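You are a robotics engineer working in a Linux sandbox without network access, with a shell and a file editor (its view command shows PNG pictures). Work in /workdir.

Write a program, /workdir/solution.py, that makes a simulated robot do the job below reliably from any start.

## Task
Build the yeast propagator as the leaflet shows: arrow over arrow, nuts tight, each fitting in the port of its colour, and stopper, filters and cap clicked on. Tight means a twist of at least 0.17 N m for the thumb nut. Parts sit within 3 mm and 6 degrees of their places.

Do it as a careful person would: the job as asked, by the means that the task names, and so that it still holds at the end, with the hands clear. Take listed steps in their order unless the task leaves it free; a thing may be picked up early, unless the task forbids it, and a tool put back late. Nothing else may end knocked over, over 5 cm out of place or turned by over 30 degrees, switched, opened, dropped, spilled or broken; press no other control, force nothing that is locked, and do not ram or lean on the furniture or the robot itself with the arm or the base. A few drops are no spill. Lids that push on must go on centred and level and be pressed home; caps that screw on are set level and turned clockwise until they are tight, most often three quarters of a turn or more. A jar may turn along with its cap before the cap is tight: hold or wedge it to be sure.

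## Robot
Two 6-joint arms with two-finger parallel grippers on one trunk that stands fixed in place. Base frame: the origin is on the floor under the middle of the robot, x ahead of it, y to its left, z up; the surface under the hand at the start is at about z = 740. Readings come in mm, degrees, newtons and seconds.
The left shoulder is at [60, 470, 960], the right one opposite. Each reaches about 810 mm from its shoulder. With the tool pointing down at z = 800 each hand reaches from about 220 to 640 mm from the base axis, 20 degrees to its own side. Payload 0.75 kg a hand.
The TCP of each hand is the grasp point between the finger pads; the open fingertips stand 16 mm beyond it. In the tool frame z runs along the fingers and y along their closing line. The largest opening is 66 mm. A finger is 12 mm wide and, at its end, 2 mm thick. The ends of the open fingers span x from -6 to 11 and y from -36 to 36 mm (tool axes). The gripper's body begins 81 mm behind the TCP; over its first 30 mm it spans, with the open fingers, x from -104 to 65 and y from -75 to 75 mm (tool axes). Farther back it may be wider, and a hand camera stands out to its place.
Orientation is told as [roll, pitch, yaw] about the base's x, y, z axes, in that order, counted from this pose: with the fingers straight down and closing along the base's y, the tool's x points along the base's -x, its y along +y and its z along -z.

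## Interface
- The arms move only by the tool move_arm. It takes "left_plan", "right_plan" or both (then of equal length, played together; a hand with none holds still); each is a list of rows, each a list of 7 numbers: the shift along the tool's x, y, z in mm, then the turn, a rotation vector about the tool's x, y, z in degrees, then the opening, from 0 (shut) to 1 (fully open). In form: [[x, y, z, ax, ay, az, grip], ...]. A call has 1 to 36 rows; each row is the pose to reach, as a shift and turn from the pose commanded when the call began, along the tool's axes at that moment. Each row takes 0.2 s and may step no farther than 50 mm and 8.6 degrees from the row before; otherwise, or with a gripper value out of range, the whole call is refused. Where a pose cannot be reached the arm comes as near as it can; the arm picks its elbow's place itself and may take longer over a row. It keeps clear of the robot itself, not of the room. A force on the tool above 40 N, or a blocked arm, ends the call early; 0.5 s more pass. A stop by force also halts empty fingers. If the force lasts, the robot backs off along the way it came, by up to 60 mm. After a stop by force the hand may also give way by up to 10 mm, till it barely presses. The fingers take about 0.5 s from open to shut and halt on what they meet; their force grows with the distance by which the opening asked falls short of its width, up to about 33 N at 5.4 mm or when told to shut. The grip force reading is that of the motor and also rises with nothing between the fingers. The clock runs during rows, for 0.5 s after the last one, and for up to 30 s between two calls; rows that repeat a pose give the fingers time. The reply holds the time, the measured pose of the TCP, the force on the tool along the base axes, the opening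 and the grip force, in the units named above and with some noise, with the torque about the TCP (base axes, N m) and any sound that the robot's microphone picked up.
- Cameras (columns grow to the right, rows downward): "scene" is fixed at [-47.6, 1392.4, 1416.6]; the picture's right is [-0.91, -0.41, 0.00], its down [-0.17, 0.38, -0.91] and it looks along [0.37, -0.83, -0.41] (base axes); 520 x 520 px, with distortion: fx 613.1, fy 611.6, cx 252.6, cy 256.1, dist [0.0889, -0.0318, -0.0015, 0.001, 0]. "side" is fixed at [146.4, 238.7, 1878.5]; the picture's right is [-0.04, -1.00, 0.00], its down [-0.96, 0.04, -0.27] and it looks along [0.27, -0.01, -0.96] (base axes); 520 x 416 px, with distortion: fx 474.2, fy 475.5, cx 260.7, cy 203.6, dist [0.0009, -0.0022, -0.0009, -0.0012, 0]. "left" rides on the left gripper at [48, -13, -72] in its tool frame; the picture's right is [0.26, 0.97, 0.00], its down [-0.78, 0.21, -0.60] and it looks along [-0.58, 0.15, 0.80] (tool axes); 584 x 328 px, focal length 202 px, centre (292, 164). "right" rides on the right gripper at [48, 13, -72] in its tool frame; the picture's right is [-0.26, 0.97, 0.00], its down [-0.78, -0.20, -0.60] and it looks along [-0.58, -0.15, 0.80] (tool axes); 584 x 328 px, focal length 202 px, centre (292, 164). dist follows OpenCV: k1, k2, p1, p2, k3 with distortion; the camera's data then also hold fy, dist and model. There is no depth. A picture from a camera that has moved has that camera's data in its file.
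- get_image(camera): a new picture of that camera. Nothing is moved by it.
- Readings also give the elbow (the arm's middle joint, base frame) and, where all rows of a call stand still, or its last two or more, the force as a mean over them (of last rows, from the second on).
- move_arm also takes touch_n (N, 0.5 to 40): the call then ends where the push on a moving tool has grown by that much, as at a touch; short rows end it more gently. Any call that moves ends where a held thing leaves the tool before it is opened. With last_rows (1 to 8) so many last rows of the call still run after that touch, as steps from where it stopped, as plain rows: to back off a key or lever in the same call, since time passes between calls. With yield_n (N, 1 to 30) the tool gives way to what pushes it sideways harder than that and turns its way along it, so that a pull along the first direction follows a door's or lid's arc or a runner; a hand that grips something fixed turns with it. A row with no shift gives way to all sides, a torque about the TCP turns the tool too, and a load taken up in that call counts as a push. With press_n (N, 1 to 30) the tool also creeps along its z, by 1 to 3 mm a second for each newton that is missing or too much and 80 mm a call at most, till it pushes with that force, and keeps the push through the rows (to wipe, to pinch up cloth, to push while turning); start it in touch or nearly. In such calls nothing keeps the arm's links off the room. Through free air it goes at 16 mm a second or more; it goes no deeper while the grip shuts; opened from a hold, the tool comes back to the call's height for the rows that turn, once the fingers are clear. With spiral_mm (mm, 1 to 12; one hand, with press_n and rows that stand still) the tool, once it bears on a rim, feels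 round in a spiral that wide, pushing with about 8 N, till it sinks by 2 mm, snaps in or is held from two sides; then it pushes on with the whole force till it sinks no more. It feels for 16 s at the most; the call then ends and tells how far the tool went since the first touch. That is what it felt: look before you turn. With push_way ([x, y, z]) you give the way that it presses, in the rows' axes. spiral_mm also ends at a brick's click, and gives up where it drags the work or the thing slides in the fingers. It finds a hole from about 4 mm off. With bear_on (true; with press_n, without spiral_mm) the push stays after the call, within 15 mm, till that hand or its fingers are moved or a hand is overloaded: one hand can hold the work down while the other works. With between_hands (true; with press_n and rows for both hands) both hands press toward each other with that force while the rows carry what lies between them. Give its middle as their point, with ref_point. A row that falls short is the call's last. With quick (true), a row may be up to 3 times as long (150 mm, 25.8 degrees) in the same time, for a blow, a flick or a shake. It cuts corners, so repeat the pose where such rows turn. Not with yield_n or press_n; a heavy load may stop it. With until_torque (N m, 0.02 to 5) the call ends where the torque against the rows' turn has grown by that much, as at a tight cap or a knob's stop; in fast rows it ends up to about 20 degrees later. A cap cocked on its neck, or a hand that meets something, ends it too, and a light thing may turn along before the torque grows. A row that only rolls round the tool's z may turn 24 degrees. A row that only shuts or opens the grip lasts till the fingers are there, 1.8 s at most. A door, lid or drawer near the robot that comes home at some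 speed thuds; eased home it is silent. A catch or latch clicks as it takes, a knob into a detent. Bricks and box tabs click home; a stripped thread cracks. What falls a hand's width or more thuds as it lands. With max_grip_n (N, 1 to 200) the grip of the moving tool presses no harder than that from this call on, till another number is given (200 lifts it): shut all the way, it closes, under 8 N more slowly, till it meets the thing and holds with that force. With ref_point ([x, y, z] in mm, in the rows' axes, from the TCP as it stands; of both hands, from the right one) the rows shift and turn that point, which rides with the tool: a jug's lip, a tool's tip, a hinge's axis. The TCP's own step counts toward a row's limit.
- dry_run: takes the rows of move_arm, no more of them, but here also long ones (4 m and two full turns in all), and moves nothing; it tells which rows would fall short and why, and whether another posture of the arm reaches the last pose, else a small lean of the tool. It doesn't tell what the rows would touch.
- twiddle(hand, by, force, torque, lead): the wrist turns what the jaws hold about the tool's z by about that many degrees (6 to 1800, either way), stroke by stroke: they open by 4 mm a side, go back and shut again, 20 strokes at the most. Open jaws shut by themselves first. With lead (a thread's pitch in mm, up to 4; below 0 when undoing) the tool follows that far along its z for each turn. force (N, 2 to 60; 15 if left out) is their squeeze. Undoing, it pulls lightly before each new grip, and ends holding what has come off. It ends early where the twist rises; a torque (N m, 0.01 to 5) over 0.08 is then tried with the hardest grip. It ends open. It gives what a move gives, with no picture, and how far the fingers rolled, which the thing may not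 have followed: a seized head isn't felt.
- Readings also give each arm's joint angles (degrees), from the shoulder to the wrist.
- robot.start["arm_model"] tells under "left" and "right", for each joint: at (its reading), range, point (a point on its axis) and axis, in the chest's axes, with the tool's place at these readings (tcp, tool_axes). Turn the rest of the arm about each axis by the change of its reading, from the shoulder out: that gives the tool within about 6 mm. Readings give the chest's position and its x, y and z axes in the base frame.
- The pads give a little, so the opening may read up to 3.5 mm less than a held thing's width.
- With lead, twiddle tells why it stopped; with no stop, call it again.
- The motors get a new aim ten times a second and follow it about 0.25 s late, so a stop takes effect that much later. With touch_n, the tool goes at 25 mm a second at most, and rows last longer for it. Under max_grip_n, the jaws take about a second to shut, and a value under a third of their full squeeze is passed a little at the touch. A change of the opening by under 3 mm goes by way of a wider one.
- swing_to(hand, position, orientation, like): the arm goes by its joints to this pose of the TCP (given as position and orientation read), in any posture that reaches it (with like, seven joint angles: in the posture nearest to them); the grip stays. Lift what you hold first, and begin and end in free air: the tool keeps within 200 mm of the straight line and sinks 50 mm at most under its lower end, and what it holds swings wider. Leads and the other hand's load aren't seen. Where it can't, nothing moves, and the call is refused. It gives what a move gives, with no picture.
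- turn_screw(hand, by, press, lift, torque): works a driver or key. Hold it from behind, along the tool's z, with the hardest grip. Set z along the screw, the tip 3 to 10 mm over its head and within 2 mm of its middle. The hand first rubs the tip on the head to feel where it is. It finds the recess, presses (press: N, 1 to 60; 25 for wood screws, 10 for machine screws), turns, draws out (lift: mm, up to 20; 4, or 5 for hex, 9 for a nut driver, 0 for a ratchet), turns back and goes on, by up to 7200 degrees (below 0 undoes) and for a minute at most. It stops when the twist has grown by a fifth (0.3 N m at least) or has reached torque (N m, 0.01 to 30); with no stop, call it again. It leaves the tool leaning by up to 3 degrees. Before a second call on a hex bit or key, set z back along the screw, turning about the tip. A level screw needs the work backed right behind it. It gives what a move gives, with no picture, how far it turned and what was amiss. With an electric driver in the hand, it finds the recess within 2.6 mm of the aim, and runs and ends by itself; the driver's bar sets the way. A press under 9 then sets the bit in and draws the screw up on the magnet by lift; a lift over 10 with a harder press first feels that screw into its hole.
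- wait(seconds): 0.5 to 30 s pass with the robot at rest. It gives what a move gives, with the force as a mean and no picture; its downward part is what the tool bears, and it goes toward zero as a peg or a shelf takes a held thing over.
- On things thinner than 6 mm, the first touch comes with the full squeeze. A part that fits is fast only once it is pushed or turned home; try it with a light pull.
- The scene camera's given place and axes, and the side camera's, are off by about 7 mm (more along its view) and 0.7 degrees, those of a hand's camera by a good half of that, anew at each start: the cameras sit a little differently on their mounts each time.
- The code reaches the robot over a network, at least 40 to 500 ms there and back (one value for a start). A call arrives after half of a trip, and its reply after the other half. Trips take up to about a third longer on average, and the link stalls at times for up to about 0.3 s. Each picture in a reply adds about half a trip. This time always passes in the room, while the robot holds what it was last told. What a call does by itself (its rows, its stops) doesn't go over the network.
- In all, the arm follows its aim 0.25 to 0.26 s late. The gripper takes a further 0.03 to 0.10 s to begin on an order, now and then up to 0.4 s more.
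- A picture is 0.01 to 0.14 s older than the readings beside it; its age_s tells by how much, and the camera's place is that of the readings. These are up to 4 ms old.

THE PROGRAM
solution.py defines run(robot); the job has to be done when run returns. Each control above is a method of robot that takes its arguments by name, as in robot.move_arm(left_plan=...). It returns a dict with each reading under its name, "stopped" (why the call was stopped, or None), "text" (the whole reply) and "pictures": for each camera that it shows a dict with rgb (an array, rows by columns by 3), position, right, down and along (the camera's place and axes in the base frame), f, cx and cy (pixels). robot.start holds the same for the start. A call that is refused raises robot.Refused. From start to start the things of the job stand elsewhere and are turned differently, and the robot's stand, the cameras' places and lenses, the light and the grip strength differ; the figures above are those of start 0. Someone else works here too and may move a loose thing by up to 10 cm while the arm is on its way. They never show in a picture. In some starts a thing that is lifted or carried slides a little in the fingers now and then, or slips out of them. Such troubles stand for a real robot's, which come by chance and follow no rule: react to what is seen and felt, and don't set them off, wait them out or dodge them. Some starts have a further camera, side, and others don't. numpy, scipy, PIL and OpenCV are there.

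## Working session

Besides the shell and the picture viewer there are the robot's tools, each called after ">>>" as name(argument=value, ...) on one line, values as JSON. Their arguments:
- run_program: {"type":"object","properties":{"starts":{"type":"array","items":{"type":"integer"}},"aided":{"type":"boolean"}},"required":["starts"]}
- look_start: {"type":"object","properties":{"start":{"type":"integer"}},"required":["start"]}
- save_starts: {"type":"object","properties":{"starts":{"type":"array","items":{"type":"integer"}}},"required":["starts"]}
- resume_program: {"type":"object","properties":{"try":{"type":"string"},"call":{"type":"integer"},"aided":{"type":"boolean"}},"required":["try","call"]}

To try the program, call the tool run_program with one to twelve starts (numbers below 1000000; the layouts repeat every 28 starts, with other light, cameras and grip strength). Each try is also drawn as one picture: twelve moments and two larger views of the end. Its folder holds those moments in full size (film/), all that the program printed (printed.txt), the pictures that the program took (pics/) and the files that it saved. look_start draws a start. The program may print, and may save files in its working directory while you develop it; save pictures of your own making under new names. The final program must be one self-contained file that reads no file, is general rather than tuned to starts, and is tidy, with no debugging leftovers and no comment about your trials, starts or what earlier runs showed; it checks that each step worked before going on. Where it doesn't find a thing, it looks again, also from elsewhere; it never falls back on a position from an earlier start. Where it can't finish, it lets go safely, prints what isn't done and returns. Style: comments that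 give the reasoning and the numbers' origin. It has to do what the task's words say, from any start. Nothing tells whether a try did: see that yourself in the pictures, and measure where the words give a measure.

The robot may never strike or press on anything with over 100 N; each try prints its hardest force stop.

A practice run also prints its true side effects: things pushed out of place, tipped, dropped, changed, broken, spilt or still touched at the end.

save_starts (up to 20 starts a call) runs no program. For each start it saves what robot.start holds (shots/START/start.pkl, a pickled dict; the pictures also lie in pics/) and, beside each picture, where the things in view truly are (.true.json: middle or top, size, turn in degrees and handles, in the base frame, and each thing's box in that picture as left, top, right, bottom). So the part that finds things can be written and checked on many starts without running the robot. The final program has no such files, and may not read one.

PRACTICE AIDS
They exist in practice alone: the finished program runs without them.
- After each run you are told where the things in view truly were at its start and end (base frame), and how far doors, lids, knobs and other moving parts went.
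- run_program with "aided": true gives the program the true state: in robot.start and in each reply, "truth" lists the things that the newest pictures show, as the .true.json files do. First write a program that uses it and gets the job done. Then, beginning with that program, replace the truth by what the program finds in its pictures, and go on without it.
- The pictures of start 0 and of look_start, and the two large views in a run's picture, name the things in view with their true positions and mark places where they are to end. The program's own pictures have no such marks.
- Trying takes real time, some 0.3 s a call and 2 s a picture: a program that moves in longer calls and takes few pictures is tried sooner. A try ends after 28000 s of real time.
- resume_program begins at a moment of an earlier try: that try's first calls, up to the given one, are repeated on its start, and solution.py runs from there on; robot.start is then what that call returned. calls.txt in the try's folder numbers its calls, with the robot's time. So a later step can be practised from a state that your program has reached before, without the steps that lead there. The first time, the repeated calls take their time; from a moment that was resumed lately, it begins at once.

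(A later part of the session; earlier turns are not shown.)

```bash
cd /workdir && cat src/c_estimate.py; cat build.py ed.py
```

```text
# ---------------------------------------------------------------------------- the estimate

def spread(lean=0.0, yaw=0.0, across=0.0, along=0.0):
    """Standard deviations of a frame's turns and shifts, about and along its own axes."""
    return np.array([lean, lean, yaw, across, across, along], float)


def motions(T, point):
    """Turn and shift of a point, for a degree about and a mm along each axis of a pose."""
    axes = T[:3, :3].T
    return np.block([[axes.T, np.zeros((3, 3))], [np.cross(axes, point - T[:3, 3]).T * RAD, axes.T]])


class World:
    """All frames, with one covariance over the six corrections that each of them may get."""

    def __init__(self):
        self.frames, self.things, self.arms = [], [], []
        self.cov = np.zeros((0, 0))

    def state(self):
        """All that fitting changes, so that a guess can be tried and taken back."""
        return self.cov.copy(), [dict(vars(frame)) for frame in self.frames]

    def restore(self, state):
        self.cov = state[0].copy()
        for frame, values in zip(self.frames, state[1]):
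            vars(frame).update(values)

    def absorb(self, effect, information, pull):
        """Kalman step for a measurement of effect @ corrections, given by its normal equations."""
        link = self.cov @ effect.T
        gain = link @ np.linalg.inv(np.eye(6) + information @ effect @ link)
        self.cov -= gain @ information @ link.T
        self.cov = (self.cov + self.cov.T) / 2
        for frame, step in zip(self.frames, (gain @ pull).reshape(-1, 6)):
            frame.nudge(step)


class Frame:
    """An uncertain pose relative to a parent frame, or to the robot's base."""

    def __init__(self, world, parent, local, sigma):
        self.world, self.parent, self.local = world, parent, local
        self.rows = slice(len(world.cov), len(world.cov) + 6)
        world.frames.append(self)
        world.cov = np.pad(world.cov, (0, 6))
        self.doubt(sigma)

    @property
    def pose(self):
        return self.local if self.parent is None else self.parent.pose @ self.local

    def doubt(self, sigma, keep=1.0):
        """Adds uncertainty, as six standard deviations or as what about() gives. keep is the share
        of the former error that lasts."""
        cov = self.world.cov
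        cov[self.rows] *= keep
        cov[:, self.rows] *= keep
        root = np.diag(sigma) if np.ndim(sigma) == 1 else sigma
        cov[self.rows, self.rows] += root @ root.T

    def about(self, T, sigma):
        """Standard deviations about and along the axes of another pose, in this frame's terms."""
        T = inverse(self.pose) @ T
        return motions(T, np.zeros(3)) * sigma

    def attach(self, parent, sigma, at=None):
        """Hangs the frame on another parent, at a pose in the base frame or where it is."""
        at = self.pose if at is None else at
        self.parent = parent
        self.local = at if parent is None else inverse(parent.pose) @ at
        self.doubt(sigma, keep=0)

    def nudge(self, step):
        self.local = self.local @ pose(step[3:], step[:3])

    def motions(self, point):
        """How a point that rides on this frame moves with each of the frame's corrections."""
        return motions(self.pose, point)

    def effect(self, point):
        """The same for all corrections in the world, through the chain of parents."""
        out = np.zeros((6, len(self.world.cov))) if self.parent is None else self.parent.effect(point)
        out[:, self.rows] = self.motions(point)
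        return out


class Chain(Frame):
    """An arm from shoulder to tool. Its six corrections are the offsets of the joints' readings."""

    def __init__(self, world, parent, sigma):
        super().__init__(world, parent, np.eye(4), sigma)
        self.offsets = np.zeros(6)
        self.read(np.zeros(6))

    def read(self, q):
        self.q = q
        self.local, self.axes, self.points = forward(q + self.offsets)

    def nudge(self, step):
        self.offsets = self.offsets + step
        self.read(self.q)

    def motions(self, point):
        T = self.parent.pose
        axes = self.axes @ T[:3, :3].T
        return np.vstack([axes.T, np.cross(axes, point - carry(T, self.points)).T * RAD])


class Thing(Frame):
    """A frame with a shape. Its play is how far it may have moved without the program's doing."""

    def __init__(self, world, name, shape, parent, local, sigma):
        super().__init__(world, parent, local, sigma)
        self.name, self.shape, self.play = name, shape, spread()

    @property
    def middle(self):
        return carry(self.pose, self.shape.middle)


# ---------------------------------------------------------------------------- pictures

class View:
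    """One picture of a hand camera, with the readings of both arms at that moment."""
    STEP = 0.5      # px between the samples across an edge
    SAMPLES = np.random.default_rng(0).normal(size=(6, 700))

    def __init__(self, arm, picture):
        self.arm, self.world = arm, arm.world
        self.rgb, self.f = picture['rgb'], picture['f']
        self.centre = np.array([picture['cx'], picture['cy']]) - 0.5    # pixel 0 spans 0 to 1
        self.limits = np.array(self.rgb.shape[1::-1]) - 1
        self.readings = [(a, a.chain.q, a.width) for a in self.world.arms]

    def recall(self):
        for arm, q, width in self.readings:
            arm.read(q, width)

    def balanced(self, blur=0.6):
        """The picture with its colour cast taken out, scaled so that the table's brightness is 1."""
        return cv2.GaussianBlur(self.rgb * self.arm.gains.astype(np.float32), (0, 0), blur)

    def image(self):
        return self.balanced()

    def pixels(self, points, camera):
        p = carry(inverse(camera), points)
        return p[..., :2] / np.maximum(p[..., 2:], 1e-3) * self.f + self.centre

    def shows(self, pixels, border=3):
        return ((pixels > border) & (pixels < self.limits - border)).all(-1)

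    def unhidden(self, points, eye, things, own=None):
        """Which points neither a thing nor a gripper hides."""
        solids = [(t.shape, t.pose, -0.3 if t is own else 0.0) for t in things if t is own or not t.shape.clear]
        solids += [(shape, T, 1.2 if arm is self.arm else 3.0) for arm in self.world.arms
                   for shape, T in arm.gripper(arm.tool.pose, arm.width)]
        rays = points - eye
        lengths = norm(rays, axis=1)
        seen = np.ones(len(points), bool)
        for shape, T, margin in solids:
            centre = carry(T, shape.middle) - eye
            along = (rays @ centre / lengths).clip(0, lengths)
            near = seen & (centre @ centre - 2 * along * (rays @ centre / lengths) + along ** 2
                           < (shape.size + 4) ** 2)
            if near.any():
                back = inverse(T)
                seen[near] = ~shape.hides(carry(back, eye), carry(back, points[near]), margin)
        return seen

    def edge_points(self, thing, T, camera):
        """For the thing at pose T: pixels of its visible edges, their normals, and how far each
        moves along its normal when the thing turns about its middle or shifts."""
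        eye, middle = camera[:3, 3], carry(T, thing.shape.middle)
        gap = max(2.5 * norm(middle - eye) / self.f, thing.shape.size / 30)
        points, tangents, numbers = thing.shape.outline(carry(inverse(T), eye), gap)
        tangents = tangents @ T[:3, :3].T
        seen = self.shows(self.pixels(carry(T, points), camera))
        if seen.any() and thing.shape is not FINGERTIPS:
            former, thing.local = thing.local, thing.local @ inverse(thing.pose) @ T
            seen[seen] = self.unhidden(carry(T, points[seen]), eye, self.world.things, thing)
            thing.local = former
        points, tangents = carry(T, points[seen]), tangents[seen]
        pixels = self.pixels(points, camera)
        slopes = np.stack([self.pixels(points + 0.1 * e, camera) - pixels for e in (X, Y, Z)], -1) * 10
        normals = np.einsum('nij,nj->ni', slopes, tangents)[:, ::-1] * (1, -1)
        normals /= norm(normals, axis=1, keepdims=True) + 1e-9
        shift = np.einsum('ni,nij->nj', normals, slopes)
        self.debug_points = points, numbers[seen]  # DEBUG
        return pixels, normals, np.hstack([np.cross(points - middle, shift) * RAD, shift])

    def edges_across(self, pixels, normals, reach, faint):
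        """Along each normal: offsets, how surely an edge lies there (0 to 1), and its exact offset."""
        offsets = np.arange(-reach - 1, reach + 1.1, self.STEP)
        colours = 0
        for aside in (-1, 0, 1):
            p = (pixels + aside * normals[:, ::-1] * (1, -1))[:, None] + offsets[:, None] * normals[:, None]
            colours += cv2.remap(self.image, p.astype(np.float32), None, cv2.INTER_LINEAR,
                                 borderMode=cv2.BORDER_REPLICATE) / 3
        change = colours[:, 3:] - colours[:, :-3]
        grey = change.mean(-1, keepdims=True)
        # Shading changes the brightness and hardly the hue, so a change of hue counts more.
        slope = np.sqrt(grey[..., 0] ** 2 + 3 * ((change - grey) ** 2).sum(-1))
        before, here, after = slope[:, :-2], slope[:, 1:-1], slope[:, 2:]
        offsets = offsets[1:-4] + 1.5 * self.STEP
        contrast = here / (colours[:, 2:-3].mean(-1) + 0.3)
        sure = np.where((here > before) & (here >= after), contrast ** 2 / (contrast ** 2 + faint ** 2), 0)
        exact = offsets + self.STEP * np.clip((before - after) / (2 * (before + after) - 4 * here - 1e-9), -1, 1)
        return offsets, sure.astype(np.float32), exact, contrast

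    def best_guess(self, pixels, normals, moves, cov, faint):
        """Tries poses all over the uncertainty, since the nearest edges may be the wrong ones."""
        values, vectors = np.linalg.eigh(cov)
        root = vectors * np.sqrt(values.clip(0))
        moves = moves @ root
        sigma = np.percentile(norm(moves, axis=1), 90)
        if sigma < 0.5:
            return np.zeros(6)
        offsets, sure, _, _ = self.edges_across(pixels, normals, min(3 * sigma + 2, 40) // 1, faint)
        best, width = np.zeros(6), 1.4
        rows = np.arange(len(pixels))[:, None]
        while width * sigma > 0.4:
            blur = max(0.6, 0.2 * width * sigma) / self.STEP
            near = (cv2.GaussianBlur(sure, (0, 1), blur) * blur * 2.5).clip(0, 1)
            tries = best[:, None] + width * self.SAMPLES
            columns = np.rint((moves @ tries - offsets[0]) / self.STEP).astype(int)
            score = near[rows, columns.clip(0, len(offsets) - 1)].mean(0) - 0.004 * (tries ** 2).sum(0)
            best, width = tries[:, score.argmax()], width * 0.35
        return root @ best

    def match(self, thing):
        """Fits a thing's edges. Gives how surely each point on them was found and the measurement
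        for the estimate, or None where too little of the thing is in view."""
        camera, start, middle = self.arm.camera.pose, thing.pose, thing.middle
        effect = thing.effect(middle) - self.arm.camera.effect(middle)
        cov = effect @ self.world.cov @ effect.T
        step = np.zeros(6)
        faint = 0.02 if thing.shape.clear else 0.035    # the contrast of an edge that counts half
        for tolerance in (None, 1.2, 0.8):
            T = pose(middle + step[3:], step[:3]) @ shifted(start, -middle)
            pixels, normals, moves = self.edge_points(thing, T, camera)
            if len(pixels) < 12:
                return None
            if tolerance is None:
                step = self.best_guess(pixels, normals, moves, cov, faint)
                continue
            _, sure, exact, contrast = self.edges_across(pixels, normals, 3, faint)
            pick = (np.sqrt(contrast) * (sure > 0) * np.exp(-0.5 * (exact / tolerance) ** 2)).argmax(1)
            sure, found = (a[np.arange(len(pick)), pick] for a in (sure, exact))
            found = found + moves @ step
            # Neighbouring points share their errors, so a thing counts as 40 points of 0.35 px at most.
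            worth = min(0.5, 40 / len(pixels)) / 0.35 ** 2
            for _ in range(4):
                miss = found - moves @ step
                weights = sure / (1 + (miss / (0.6 * tolerance)) ** 2) ** 2
                information, pull = worth * (moves.T * weights) @ moves, worth * moves.T @ (weights * found)
                step = np.linalg.solve(np.eye(6) + cov @ information, cov @ pull)
        self.last = thing, pixels, miss, sure, moves, step  # DEBUG
        return sure * (abs(miss) < 1.0), effect, information, pull

    def fit(self, thing):
        """Lets the estimate learn from a thing's edges if they match. Gives how well each point does."""
        if (found := self.match(thing)) is None:
            return []
        if found[0].mean() > MATCH:
            self.world.absorb(*found[1:])
        return found[0].tolist()

    def nearness(self, thing):
        """How large a thing is in the picture; 0 if it is too far or behind the camera."""
        camera, size = self.arm.camera.pose, thing.shape.size
        ray = thing.middle - camera[:3, 3]
        return size / norm(ray) * (len(thing.shape.edges) > 0 and norm(ray) < 420 + size and ray @ camera[:3, 2] > -size)


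def track(views, thing, wary):
    """Fits a thing to pictures of one moment, and gives the share of its edges that match. If
    one is wary of it, and it matches clearly better elsewhere within its play, it has moved."""
    def attempt(order):
        hits = {view.arm.tool: view.fit(thing) for view in order}
        every, own = sum(hits.values(), []), hits.get(thing.parent)
        # The camera of the hand that holds it sees at once whether it has slid.
        return every and (np.mean(every), own and np.mean(own), world.state())

    world = thing.world
    thing.doubt(thing.play * wary / 10)
    start = world.state()
    if not (first := attempt(views)):
        return None
    share, in_hand, state = first
    if wary and (in_hand or share) < (0.8 if in_hand else 0.65):
        needed = max(share + 0.12, 0.5)
        # In the fingers it may slide by more than its play: down by its weight, or up by a push.
        slides = (0, -7, 7, -14, 14) if any(arm.tool is thing.parent for arm in world.arms) else (0,)
        for slide, order in itertools.product(slides, itertools.permutations(views)):
            world.restore(start)
            before = thing.pose  # DEBUG
            thing.local = thing.local @ pose(slide * thing.pose[2, :3])
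            thing.doubt(thing.play)
            if (moved := attempt(order)) and moved[0] > needed + abs(slide) / 150:
                log('moved', thing.name, share, moved[0], (thing.pose - before)[:3, 3], turn_of(thing.pose @ inverse(before)))  # DEBUG
                needed = share = moved[0]
                state = moved[2]
        world.restore(state)
    return share


def study(views, wary=()):
    """Fits all things in view, the largest first. Gives the shares of their edges that match."""
    near = {thing: [view for view in views if view.nearness(thing)] for thing in views[0].world.things}
    order = sorted(near, key=lambda thing: -max(view.nearness(thing) for view in views))
    shares = {thing: track(near[thing], thing, thing in wary) for thing in order}
    return {thing: share for thing, share in shares.items() if share is not None}


# Shares of a thing's edges: from MATCH on a fit is trusted, and under ABSENT the thing is not there.
# On the bare table about 0.1 of them seem to match.
MATCH, ABSENT = 0.42, 0.3
import glob,sys
def source(): return ''.join(open(f).read() for f in sorted(glob.glob('/workdir/src/[a-z]_*.py')))
def final(): return ''.join(l for l in source().splitlines(True) if '# DEBUG' not in l)
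if __name__=='__main__':
    open('/workdir/core.py','w').write(source())
    if 'final' in sys.argv: open('/workdir/solution.py','w').write(final())
def sub(f,a,b,n=1):
    f=f if '/' in f else __import__('glob').glob(f'/workdir/src/{f}_*.py')[0]
    s=open(f).read(); assert s.count(a)>=1,(f,a); open(f,'w').write(s.replace(a,b,n))
def between(f,a,b,new):
    f=__import__('glob').glob(f'/workdir/src/{f}_*.py')[0]
    s=open(f).read(); i=s.index(a); j=s.index(b,i) if b else len(s); open(f,'w').write(s[:i]+new+s[j:])
```

```bash
cd /workdir && cat src/e_find.py; ls -d */ | head -30
```

```text
# ---------------------------------------------------------------------------- colours

TABLE_COLOUR = np.array([0.945, 1.095, 0.96])    # relative to grey
TABLE_AREA = np.array([[250, -420], [760, 830]])    # x and y between which parts are looked for
HUES = dict(red=(-15, 8), gasket=(4, 18), orange=(15, 32), yellow=(39, 60), green=(115, 165),
            blue=(200, 235), purple=(250, 290))


def on_table(points, margin=0.0):
    return ((points[..., :2] > TABLE_AREA[0] - margin) & (points[..., :2] < TABLE_AREA[1] + margin)).all(-1)


def balance(arm, views):
    """Sets a camera's colour gains from the table, which fills most of the work area."""
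    colours = []
    ground = np.mgrid[270:660:10, -300:700:10, TABLE:TABLE + 1].reshape(3, -1).T
    for view in views:
        view.recall()
        pixels = view.pixels(ground, arm.camera.pose)
        columns, rows = pixels[view.shows(pixels)].astype(int).T
        colours.append(view.rgb[rows, columns].astype(float))
    colours = np.vstack(colours)
    colours = colours[colours.mean(1) > 0.55 * np.percentile(colours.mean(1), 85)]     # not the fingers
    tint = colours / colours.mean(1, keepdims=True)
    table = norm(tint - np.median(tint, 0), axis=1) < 0.04
    arm.gains = TABLE_COLOUR / np.median(colours[table], 0)


def paints(view):
    """How much each pixel has of each colour, from 0 to 1."""
    image = view.balanced(0.8)
    hue, saturation, value = cv2.split(cv2.cvtColor(image, cv2.COLOR_RGB2HSV))
    vivid = ((saturation - 0.3) / 0.2).clip(0, 1) * (value > 0.25)
    out = {name: vivid * (abs(wrap(hue - (a + b) / 2)) < (b - a) / 2) for name, (a, b) in HUES.items()}
    light = image.mean(-1)
    greenness = (image[..., 1] - (image[..., 0] + image[..., 2]) / 2) / (light + 0.01)
    out['black'] = ((0.55 - light) / 0.2).clip(0, 1) * (1 - vivid)
    out['grey'] = ((0.12 - greenness) / 0.1).clip(0, 1) * (1 - vivid) * (1 - out['black'])
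    out['white'] = out['grey'] * ((light - 1.0) / 0.2).clip(0, 1)
    out['clear'] = ((0.145 - greenness) / 0.03).clip(-1, 1) * (greenness > 0.06) * (1 - vivid)
    return out


# ---------------------------------------------------------------------------- first calibration

def find_fingers(arm, views):
    """Places a camera by its hand's fingers. They alone stay put in all its views, so the median
    of these shows their outline; flattening the dark tones hides the edges within them."""
    world, outline = arm.world, copy.copy(views[0])
    outline.image = np.median([view.image for view in views], 0).clip(0.35).astype(np.float32)
    outline.recall()
    start, results = world.state(), []
    for depth in range(-12, 16, 3):
        world.restore(start)
        arm.camera.nudge(np.array([0, 0, 0, 0, 0, depth]))
        results.append((np.mean(outline.fit(arm.tips) or 0), world.state()))
    share, state = max(results, key=lambda r: r[0])
    log('fingers', arm.side, [r[0] for r in results])  # DEBUG
    if share < 0.85:
        raise Trouble(f'the {arm.side} camera does not show its fingers')
    world.restore(state)
    for view in views[:4]:
        view.recall()
        view.fit(arm.tips)


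def spots(view):
    """Small coloured patches that lie whole in the picture: colour and ray in the camera's axes."""
    found, colours = [], paints(view)
    fingers = cv2.morphologyEx((colours['black'] > 0.5).astype(np.uint8), cv2.MORPH_OPEN, np.ones((25, 25)))
    fingers = cv2.dilate(fingers, np.ones((7, 7)))
    for colour in ('red', 'orange', 'yellow', 'green', 'blue', 'purple'):
        mask = (colours[colour] > 0.5).astype(np.uint8)
        for contour in cv2.findContours(mask, cv2.RETR_EXTERNAL, cv2.CHAIN_APPROX_NONE)[0]:
            rim, moments = contour[:, 0], cv2.moments(cv2.convexHull(contour))
            if (20 < moments['m00'] < 1500 and cv2.contourArea(contour) > 0.7 * moments['m00']
                    and view.shows(rim, 1).all() and not fingers[rim[:, 1], rim[:, 0]].any()):
                centre = np.array([moments['m10'], moments['m01']]) / moments['m00']
                found.append((colour, np.append((centre - view.centre) / view.f, 1)))
    return found


def agree(world, views):
    """Corrects the arms until spots of one colour fall on the same places in all the views."""
    seen = [(view, spots(view)) for view in views]
    level = TABLE + 15      # the mean height of ports, arrows and small parts

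    def pairs():
        places, slopes, colours, owners = [], [], [], []
        for number, (view, found) in enumerate(seen):
            view.recall()
            camera = view.arm.camera.pose
            effect = view.arm.camera.effect(camera[:3, 3])
            effect[:, view.arm.tool.rows] = 0
            for colour, ray in found:
                ray = camera[:3, :3] @ ray
                reach = ray * (level - camera[2, 3]) / min(ray[2], -1e-3)
                place = camera[:3, 3] + reach
                if norm(reach) < 520 and 230 < place[0] < 640 and -420 < place[1] < 760:
                    shift = effect[3:] + np.cross(effect[:3].T, reach).T * RAD
                    places.append(place[:2])
                    slopes.append(shift[:2] - np.outer(ray[:2] / ray[2], shift[2]))
                    colours.append(colour)
                    owners.append((number, world.arms.index(view.arm)))
        places, slopes, colours, owners = map(np.array, (places, slopes, colours, owners))
        if len(places) < 12:
            raise Trouble('the survey shows too few parts')
        i, j = np.nonzero((colours[:, None] == colours) & (owners[:, :1] < owners[:, 0]))
        near = norm(places[i] - places[j], axis=1) < 160
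        i, j = i[near], j[near]
        return places[i] - places[j], slopes[i] - slopes[j], owners[i, 1], owners[j, 1]

    def apply(step):
        for frame, part in zip(world.frames, step.reshape(-1, 6)):
            frame.nudge(part)

    prior = np.linalg.inv(world.cov + 1e-9 * np.eye(len(world.cov)))
    total = np.zeros(len(prior))
    gaps, slopes, first, second = pairs()
    for number, arm in enumerate(world.arms):
        # The wrist's offsets are large enough to pair the wrong spots, so they are tried out first.
        own = (first == number) & (second == number)
        tries = np.zeros((len(prior), 9 ** 3))
        tries[arm.chain.rows][3:] = np.mgrid[-10:11:2.5, -10:11:2.5, -10:11:2.5].reshape(3, -1)
        misses = ((gaps[own, :, None] + slopes[own] @ tries) ** 2).sum(1)
        total += tries[:, np.exp(-misses / (2 * 12 ** 2)).sum(0).argmax()]
    apply(total)
    for radius in (20, 16, 13, 10, 8, 6, 5, 4, 4):
        gaps, slopes, _, _ = pairs()
        weights = np.exp(-(gaps ** 2).sum(1) / (2 * radius ** 2)) / (2 * radius ** 2)
        information = np.einsum('p,pai,paj->ij', weights, slopes, slopes) + prior
        step = -np.linalg.solve(information, np.einsum('p,pai,pa->i', weights, slopes, gaps) + prior @ total)
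        total += step
        apply(step)
    world.cov = np.linalg.inv(information)


# ---------------------------------------------------------------------------- finding parts

def ring(colour, height, inner, outer, weight=1.0, at=(0, 0)):
    return colour, height, inner, outer, weight, np.array(at[:2], float)


def patch(colour, height, radius):
    """A patch of a colour with none of it around."""
    return [ring(colour, height, 0, radius - 2), ring(colour, height, radius + 5, radius + 12, -1)]


# What an upright part looks like in slices at its own heights. Rings off the axis tell its yaw.
LOOKS = {
    STAND: [ring('blue', 36, 0, 60, 0.5), ring('blue', 36, 76, 96, 0.5), ring('blue', 36, 66, 72, -0.5),
            ring('blue', 36, 108, 116, -0.5), ring('orange', 36, 0, 5, 0.5, at=(-81, 0))],
    PLATE: [ring('grey', 6, 58, 94), ring('grey', 6, 100, 110, -1), ring('orange', 6, 0, 5, 0.5, at=(-81, 0))],
    GASKET: [ring('gasket', 10, 58, 68)],
    CAGE: [ring('grey', 3, 53, 59, 1.3), ring('grey', 3, 64, 72, -0.7), ring('grey', 3, 25, 47, -0.6)]
          + [ring('grey', 3, 0, 3, 0.03, at=polar(r, a)) for r in (25, 40) for a in (0, 90, 180, 270)],
    VESSEL: [ring('clear', z, a, b, w) for z in (2, 50, 103) for a, b, w in ((45, 63, 0.22), (70, 85, -0.22))],
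    NUT: patch('orange', 18, 12),
    EXHAUST_FILTER: patch('purple', 22, 19),
    CAP: patch('yellow', 12, 8),
    STOPPER: patch('black', 19, 9),
    IMPELLER: [ring('grey', 8, 9, 22, 1.4), ring('grey', 8, 29, 36, -1.4), ring('grey', 28, 5, 8, 0.4)]
              + [ring('grey', 10, 0, 2, 0.02, at=polar(20, a)) for a in range(0, 360, 60)],
    AIR_FILTER: [ring('white', 24, 0, 13), ring('grey', 24, 21, 28, -1)],
}


# The angles from upright at which a fallen part comes to rest: the sides of its convex outline.
RESTS = {PROBE: (88.3,), PIPE: (86.6,), CONDENSER: (90,), NUT: (90, 180), STOPPER: (90, 180), CAP: (90,),
         EXHAUST_FILTER: (60.5, 149), AIR_FILTER: (71, 141.5)}
# Along a fitting's axis: place and half length of its coloured part, and places where it is bare.
COATS = {PROBE: (110, 15, (15, 35, 55, 75)), PIPE: (109, 11, (15, 35, 55, 75)), CONDENSER: (69, 3, (10, 30, 50))}


def lying(shape, angle):
    """The pose of a part that has fallen over by an angle, on the plane z = 0."""
    T = spin(Y, angle) @ pose(-shape.middle)
    return shifted(T, -carry(T, shape.skin)[:, 2].min() * Z)


def fallen(shape, colour):
    """Looks and pose of a fitting that lies on the table, and of one that has landed on its tip."""
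    head, half, shaft = COATS[shape]
    for T in (lying(shape, *RESTS[shape]), np.eye(4)):
        top, *bare = carry(T, np.outer((head, *shaft), Z)).round() + 3 * Z
        looks = [ring(colour, top[2], 0, 6, at=top), ring(colour, top[2], half + 7, half + 14, -1, at=top)]
        # The floor beyond the table's edge is grey too, but also beside the shaft.
        yield looks + [ring('grey', p[2], inner, inner + 3, sign / len(bare), at=p)
                       for p in bare for inner, sign in ((0, 1), (20, -1))], T


def tumbled(shape):
    """The same for a small part. Its colour only tells where it is, so all ways to lie are tried."""
    colour, _, _, radius = LOOKS[shape][0][:4]
    yield LOOKS[shape], np.eye(4)
    for angle in RESTS[shape]:
        T = lying(shape, angle)
        for yaw in range(0, 360, 360 if angle == 180 else 30):
            yield patch(colour, round(carry(T, shape.middle)[2]), min(radius + 2, 12)), spin(Z, yaw) @ T


class Plan:
    """Views laid over each other on level planes: what truly lies in a plane falls together."""
    CELL = 2.0

    def __init__(self, views):
        self.xs, self.ys = (np.arange(a, b, self.CELL) for a, b in zip(*TABLE_AREA + [[-110], [110]]))
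        self.grid = np.stack(np.meshgrid(self.xs, self.ys, indexing='ij'), -1)
        self.views, self.layers, self.slices = views, [], {}
        for view in views:
            view.recall()
            camera = view.arm.camera.pose
            pixels = np.mgrid[1.5:view.limits[1]:4, 1.5:view.limits[0]:4][::-1].transpose(1, 2, 0)
            rays = np.dstack([(pixels - view.centre) / view.f, np.ones(pixels.shape[:2])]) @ camera[:3, :3].T
            rays /= norm(rays, axis=2, keepdims=True)
            free = view.unhidden(camera[:3, 3] + 130 * rays.reshape(-1, 3), camera[:3, 3], things=[])
            # Steep and near looks count most: they see the finest and are the least often hidden.
            worth = (free.reshape(rays.shape[:2]) * (-rays[..., 2]).clip(0) ** 3).astype(np.float32)
            worth = cv2.resize(cv2.erode(worth, np.ones((3, 3))), view.rgb.shape[1::-1])
            lens = np.array([[view.f, 0, view.centre[0]], [0, view.f, view.centre[1]], [0, 0, 1]])
            self.layers.append((lens @ inverse(camera)[:3], worth * (250 / (camera[2, 3] - TABLE)) ** 2, paints(view)))

    def slice(self, colour, height):
        """The mean share of a colour over the plane at a height above the table."""
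        if (colour, height) not in self.slices:
            total = np.zeros(self.grid.shape, np.float32)
            cells = np.array([[0, self.CELL, self.xs[0]], [self.CELL, 0, self.ys[0]], [0, 0, TABLE + height], [0, 0, 1]])
            for projection, worth, colours in self.layers:
                warp = projection @ cells
                ahead = warp[2, 1] * np.arange(len(self.xs))[:, None] + warp[2, 0] * np.arange(len(self.ys)) > -warp[2, 2]
                layer = np.dstack([colours[colour] * worth, worth]).astype(np.float32)
                cv2.add(total, cv2.warpPerspective(layer, warp, ahead.shape[::-1], flags=cv2.INTER_LINEAR | cv2.WARP_INVERSE_MAP),
                        total, ahead.view(np.uint8))
            self.slices[colour, height] = total[..., 0] / (total[..., 1] + 0.1)
        return self.slices[colour, height]

    def response(self, colour, height, inner, outer, weight):
        steps = np.arange(-(outer // self.CELL), outer // self.CELL + 1) * self.CELL
        radii = np.hypot(steps[:, None], steps)
        kernel = ((radii >= inner) & (radii <= outer)).astype(np.float32)
        return cv2.filter2D(self.slice(colour, height), -1, kernel * weight / kernel.sum())

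    def guesses(self, looks, allowed):
        """The best scores and poses for a part's looks among the allowed cells."""
        anchor = looks[0][5]
        centred = sum(self.response(*r[:5]) for r in looks if (r[5] == anchor).all())
        centred = np.where(allowed, centred, -9)
        aside = [(self.response(*r[:5]), r[5] - anchor) for r in looks if (r[5] != anchor).any()]
        yaws, found = np.arange(-180, 180), []
        for _ in range(4):
            cell = np.unravel_index(centred.argmax(), centred.shape)
            scores = np.full(len(yaws), centred[cell])
            for response, at in aside:
                i, j = np.rint(cell + polar(norm(at), yaws + bearing(at))[:, :2] / self.CELL).astype(int).T
                scores += response[i.clip(0, len(self.xs) - 1), j.clip(0, len(self.ys) - 1)]
            scores = cv2.blur(np.tile(scores, 3)[None], (5, 1))[0, 360:720]
            found.append((scores.max(), pose((*self.grid[cell], TABLE), Z * yaws[scores.argmax()]) @ pose((*-anchor, 0))))
            centred[norm(self.grid - self.grid[cell], axis=-1) < 15] = -9
        return [f for f in found if f[0] > max(f[0] for f in found) - 0.3]

    def free(self, shape, things):
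        """The cells where a shape would not stand in one of the things."""
        allowed = on_table(self.grid, 50 * (shape in COATS))       # a head may stick out over the edge
        radius = footprint(shape) if shape is not RACK else 10
        for thing in things:
            T = thing.pose
            if thing.shape is RACK:
                local = (self.grid - T[:2, 3]) @ T[:2, :2]
                allowed &= (abs(local - (115, 0)) > np.array([140, 25]) + radius - 8).any(-1)
            elif thing.parent is None:
                allowed &= norm(self.grid - thing.middle[:2], axis=-1) > footprint(thing.shape) + radius - 8
        return allowed

    def locate(self, thing, postures, riders=(), near=None, within=140):
        """Puts a thing where its colours are and its edges, or those of what rides on it, match
        best. postures are pairs of its looks and its pose on the table. Tells whether it is there."""
        world = thing.world
        others = [t for t in world.things if t is not thing]
        allowed = self.free(thing.shape, others)
        if near is not None:
            allowed &= norm(self.grid - near[:2], axis=-1) < within
        world.things = others + [thing] + [t for t in riders if t not in others]
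        start = world.state()
        results = [(0, 0, start)]
        for looks, rest in postures:
            down = lean(rest) > 30
            sigma = spread(0, 3 if any(r[5].any() for r in looks) else 10 * down, 4, 0)
            for score, T in self.guesses(looks, allowed):
                for yaw in (0, -6, 6) if thing.shape is STAND else (0,):    # pillars look alike
                    world.restore(start)
                    thing.attach(None, spread(), T @ spin(Z, yaw) @ rest)
                    thing.play = thing.about(T, sigma)
                    thing.doubt(thing.play)
                    if on_table(middle := thing.middle):    # the speckled floor has edges everywhere
                        share = self.match([t for t in (thing, *riders) if len(t.shape.edges)])
                        # End for end, a lying part may still match, but only off the middle of its colour.
                        results.append((score - down * norm(thing.middle - middle) / 40, share, world.state()))
                        DBG.append((lean(rest), *results[-1]))  # DEBUG
        score, share, state = max(results, key=lambda r: r[0] + 2 * r[1])
        log('locate', thing.name, [(round(a, 2), round(b, 2)) for a, b, _ in results])  # DEBUG
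        found = share > MATCH and score > (0.08 if thing.shape is VESSEL else 0.3)
        world.restore(state if found else start)
        if not found:
            world.things = others
        return found

    def confirm(self, thing, parent, seat):
        """Tells whether a lost thing is in a seat, and if so puts it there."""
        world, start = thing.world, thing.world.state()
        world.things.append(thing)
        thing.attach(parent, spread(0.5, 15 * (thing.shape in PERIODS), 0.5, 1.5), parent.pose @ seat)
        if self.match([thing]) > MATCH + 0.1:
            thing.play = spread(1, 0, 1, 1)
            return True
        world.things.pop()
        world.restore(start)
        return False

    def match(self, things):
        """The mean share of edges that match in the views that show the things best."""
        points = np.vstack([carry(t.pose, t.shape.skin[::1 + len(t.shape.skin) // 40]) for t in things])
        others = [t for t in things[0].world.things if t not in things]
        merits = {}
        for view in self.views:
            view.recall()
            camera = view.arm.camera.pose
            shown = points[view.shows(view.pixels(points, camera))]
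            if len(shown):
                merits[view] = (view.unhidden(shown, camera[:3, 3], others).sum()
                                / norm(points.mean(0) - camera[:3, 3]))
        shares = []
        for view in sorted(merits, key=merits.get, reverse=True)[:4]:
            view.recall()
            for thing in things:
                found = view.match(thing)
                if found is not None:
                    shares.append(found[0].mean())
                    view.world.absorb(*found[1:])
        return np.mean(shares) if shares else 0.0


def footprint(shape):
    return norm(shape.skin[:, :2], axis=1).max()
__pycache__/
pics/
runs/
shots/
src/
src_old1/
src_old2/
src_old3/
src_old4/
src_old5/
start0/
v/
```

```bash
cd /workdir && ls runs | tail -14; cat lg; grep -n "TROUBLE" runs/045*/printed.txt | cut -c1-200 | head -50; sed -n 44,62p src/i_job.py
```

```text
044_start60
044_start62
045_start41
045_start44
045_start45
045_start47
045_start52
045_start53
045_start54
045_start55
045_start57
045_start58
045_start59
045_start62
#!/bin/bash
# lg run [from] [to] : compact log
f=$(ls -d /workdir/runs/$1*/ | head -1)log.txt
awk -v a=${2:-0} -v b=${3:-99999} '($1+0>=a && $1+0<=b) || ($1+0==0 && b==99999)' $f | sed -E "s/ sd \[[^]]*\]//; s/follow (.)[a-z]* \[[^]]*\]/\1/; ${M:+#}s/ way \[[^]]*\] miss \[[^]]*\]//" | sed -E 's/\[ +/[/g; s/  +/ /g; s/ \]/]/g; s/([0-9]\.[0-9])0/\1/g; s/([ [-])0\./\1./g' | cut -c1-${W:-200}
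        super().__init__(robot)
        self.done, self.passed = [], None
        self.turns = {step.name: 0.0 for step in NUTS}
        self.idle = {step.name: [] for step in NUTS}    # what the twist reads while a nut runs freely

    def relays(self, thing, lift):
        """How either hand could take a part just to pass it on: cost, tool pose, arm and hold."""
        shape, hold = thing.shape, HOLDS[thing.shape]
        firsts = list(zip(self.both, (LEFT_FIRST[shape], CHAINS[shape][0]) if shape in CHAINS else (hold, hold)))
        if lean(thing.pose) > 30:
            firsts += itertools.product(self.both, CHAINS[shape][1:3] if shape in (PROBE, PIPE) else ())
            return [(*self.choose_lying(arm, thing, hold), arm, hold) for arm, hold in firsts]
        if shape in CHAINS:
            firsts = firsts[1:] if shape is CONDENSER else firsts   # from the left it would pass twice
            return [(*self.choose(arm, thing, hold, lift), arm, hold) for arm, hold in firsts]
        flat = FLAT if shape.size < 40 else ()
        return [(*self.choose(arm, thing, hold, lift, self.free_spot(thing), 45, flat), arm, hold) for arm in self.both]

    def fetch(self, step, aside):
```

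```bash
cd /workdir && grep -n "TROUBLE" runs/045*/log.txt | cut -c1-190 | grep -v "does not get to the left" | head -50
```

```text
runs/045_start41/log.txt:253: 241 TROUBLE Trouble('the left arm was stopped: out of reach')
runs/045_start41/log.txt:270: 251 TROUBLE Trouble('the left arm was stopped: out of reach')
runs/045_start41/log.txt:311: 280 TROUBLE Trouble('the left arm was stopped: out of reach')
runs/045_start41/log.txt:324: 287 TROUBLE Trouble('the stopper is not where it was')
runs/045_start44/log.txt:145: 143 TROUBLE Trouble('the head plate is not where it was')
runs/045_start44/log.txt:262: 245 TROUBLE Trouble('the exhaust filter is nowhere to be seen')
runs/045_start44/log.txt:316: 294 TROUBLE Trouble('the exhaust filter is nowhere to be seen')
runs/045_start44/log.txt:370: 343 TROUBLE Trouble('the exhaust filter is nowhere to be seen')
runs/045_start44/log.txt:424: 392 TROUBLE Trouble('the exhaust filter is nowhere to be seen')
runs/045_start44/log.txt:478: 441 TROUBLE Trouble('the exhaust filter is nowhere to be seen')
runs/045_start44/log.txt:532: 490 TROUBLE Trouble('the exhaust filter is nowhere to be seen')
runs/045_start45/log.txt:46:  46 TROUBLE Trouble('the vessel is not where it was')
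runs/045_start45/log.txt:1114: 913 TROUBLE Trouble('the stopper is not where it was')
runs/045_start45/log.txt:1834:1471 TROUBLE Trouble('the left arm was stopped: stopped (left hand): the force on the tool passed its limit at 40 N (the readings are from after the stop); the 
runs/045_start45/log.txt:1851:1485 TROUBLE Trouble('the left arm was stopped: stopped (left hand): the force on the tool passed its limit at 40 N (the readings are from after the stop); the 
runs/045_start45/log.txt:1868:1499 TROUBLE Trouble('the left arm was stopped: stopped (left hand): the force on the tool passed its limit at 40 N (the readings are from after the stop); the 
runs/045_start45/log.txt:1886:1515 TROUBLE Trouble('the left arm was stopped: stopped (left hand): the force on the tool passed its limit at 40 N (the readings are from after the stop); the 
runs/045_start45/log.txt:1904:1531 TROUBLE Trouble('the left arm was stopped: stopped (left hand): the force on the tool passed its limit at 40 N (the readings are from after the stop); the 
runs/045_start45/log.txt:1923:1549 TROUBLE Trouble('the left arm was stopped: stopped (left hand): the force on the tool passed its limit at 40 N (the readings are from after the stop); the 
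runs/045_start52/log.txt:252: 237 TROUBLE Trouble('the cap is not where it was')
runs/045_start52/log.txt:1008: 820 TROUBLE Trouble('the air filter is nowhere to be seen')
runs/045_start52/log.txt:1062: 869 TROUBLE Trouble('the air filter is nowhere to be seen')
runs/045_start52/log.txt:1116: 918 TROUBLE Trouble('the air filter is nowhere to be seen')
runs/045_start52/log.txt:1179: 974 TROUBLE Trouble('the air filter is nowhere to be seen')
runs/045_start52/log.txt:1240:1029 TROUBLE Trouble('the air filter is nowhere to be seen')
runs/045_start52/log.txt:1258:1044 TROUBLE Trouble('the air filter is nowhere to be seen')
runs/045_start52/log.txt:1741:1501 TROUBLE Trouble('the sample pipe is nowhere to be seen')
runs/045_start52/log.txt:1795:1550 TROUBLE Trouble('the sample pipe is nowhere to be seen')
runs/045_start52/log.txt:1849:1599 TROUBLE Trouble('the sample pipe is nowhere to be seen')
runs/045_start52/log.txt:1903:1648 TROUBLE Trouble('the sample pipe is nowhere to be seen')
runs/045_start52/log.txt:1957:1697 TROUBLE Trouble('the sample pipe is nowhere to be seen')
runs/045_start52/log.txt:2011:1746 TROUBLE Trouble('the sample pipe is nowhere to be seen')
runs/045_start53/log.txt:1067: 862 TROUBLE Trouble('the left arm was stopped: out of reach')
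runs/045_start53/log.txt:1134: 914 TROUBLE Trouble('the left arm finds no free way')
runs/045_start53/log.txt:1141: 917 TROUBLE Trouble('the left arm finds no free way')
runs/045_start53/log.txt:1148: 920 TROUBLE Trouble('the left arm finds no free way')
runs/045_start53/log.txt:1159: 925 TROUBLE Trouble('the left arm finds no free way')
runs/045_start53/log.txt:1166: 928 TROUBLE Trouble('the left arm finds no free way')
runs/045_start53/log.txt:1173: 931 TROUBLE Trouble('the left arm finds no free way')
runs/045_start53/log.txt:1294:1037 TROUBLE Trouble('the left arm was stopped: stopped in row 2 (left hand): the force on the tool passed its limit at 40 N (the readings are from after the st
runs/045_start53/log.txt:1316:1054 TROUBLE Trouble('the left arm was stopped: stopped (left hand): the force on the tool passed its limit at 40 N (the readings are from after the stop); the 
runs/045_start53/log.txt:1337:1068 TROUBLE Trouble('the left arm was stopped: stopped (left hand): the force on the tool passed its limit at 40 N (the readings are from after the stop); the 
runs/045_start53/log.txt:1532:1248 TROUBLE Trouble('the oxygen probe is not where it was')
runs/045_start53/log.txt:1595:1301 TROUBLE Trouble('the oxygen probe is not where it was')
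runs/045_start53/log.txt:1658:1354 TROUBLE Trouble('the oxygen probe is not where it was')
runs/045_start53/log.txt:1721:1407 TROUBLE Trouble('the oxygen probe is not where it was')
runs/045_start53/log.txt:1777:1457 TROUBLE Trouble('the oxygen probe is nowhere to be seen')
runs/045_start53/log.txt:1831:1506 TROUBLE Trouble('the oxygen probe is nowhere to be seen')
runs/045_start55/log.txt:159: 161 TROUBLE Trouble('the left arm was stopped: stopped in row 10 (left hand): the held thing left the tool; the commanded pose is now the measured one')
runs/045_start55/log.txt:202: 205 TROUBLE Trouble('the left hand does not get to its place')
```

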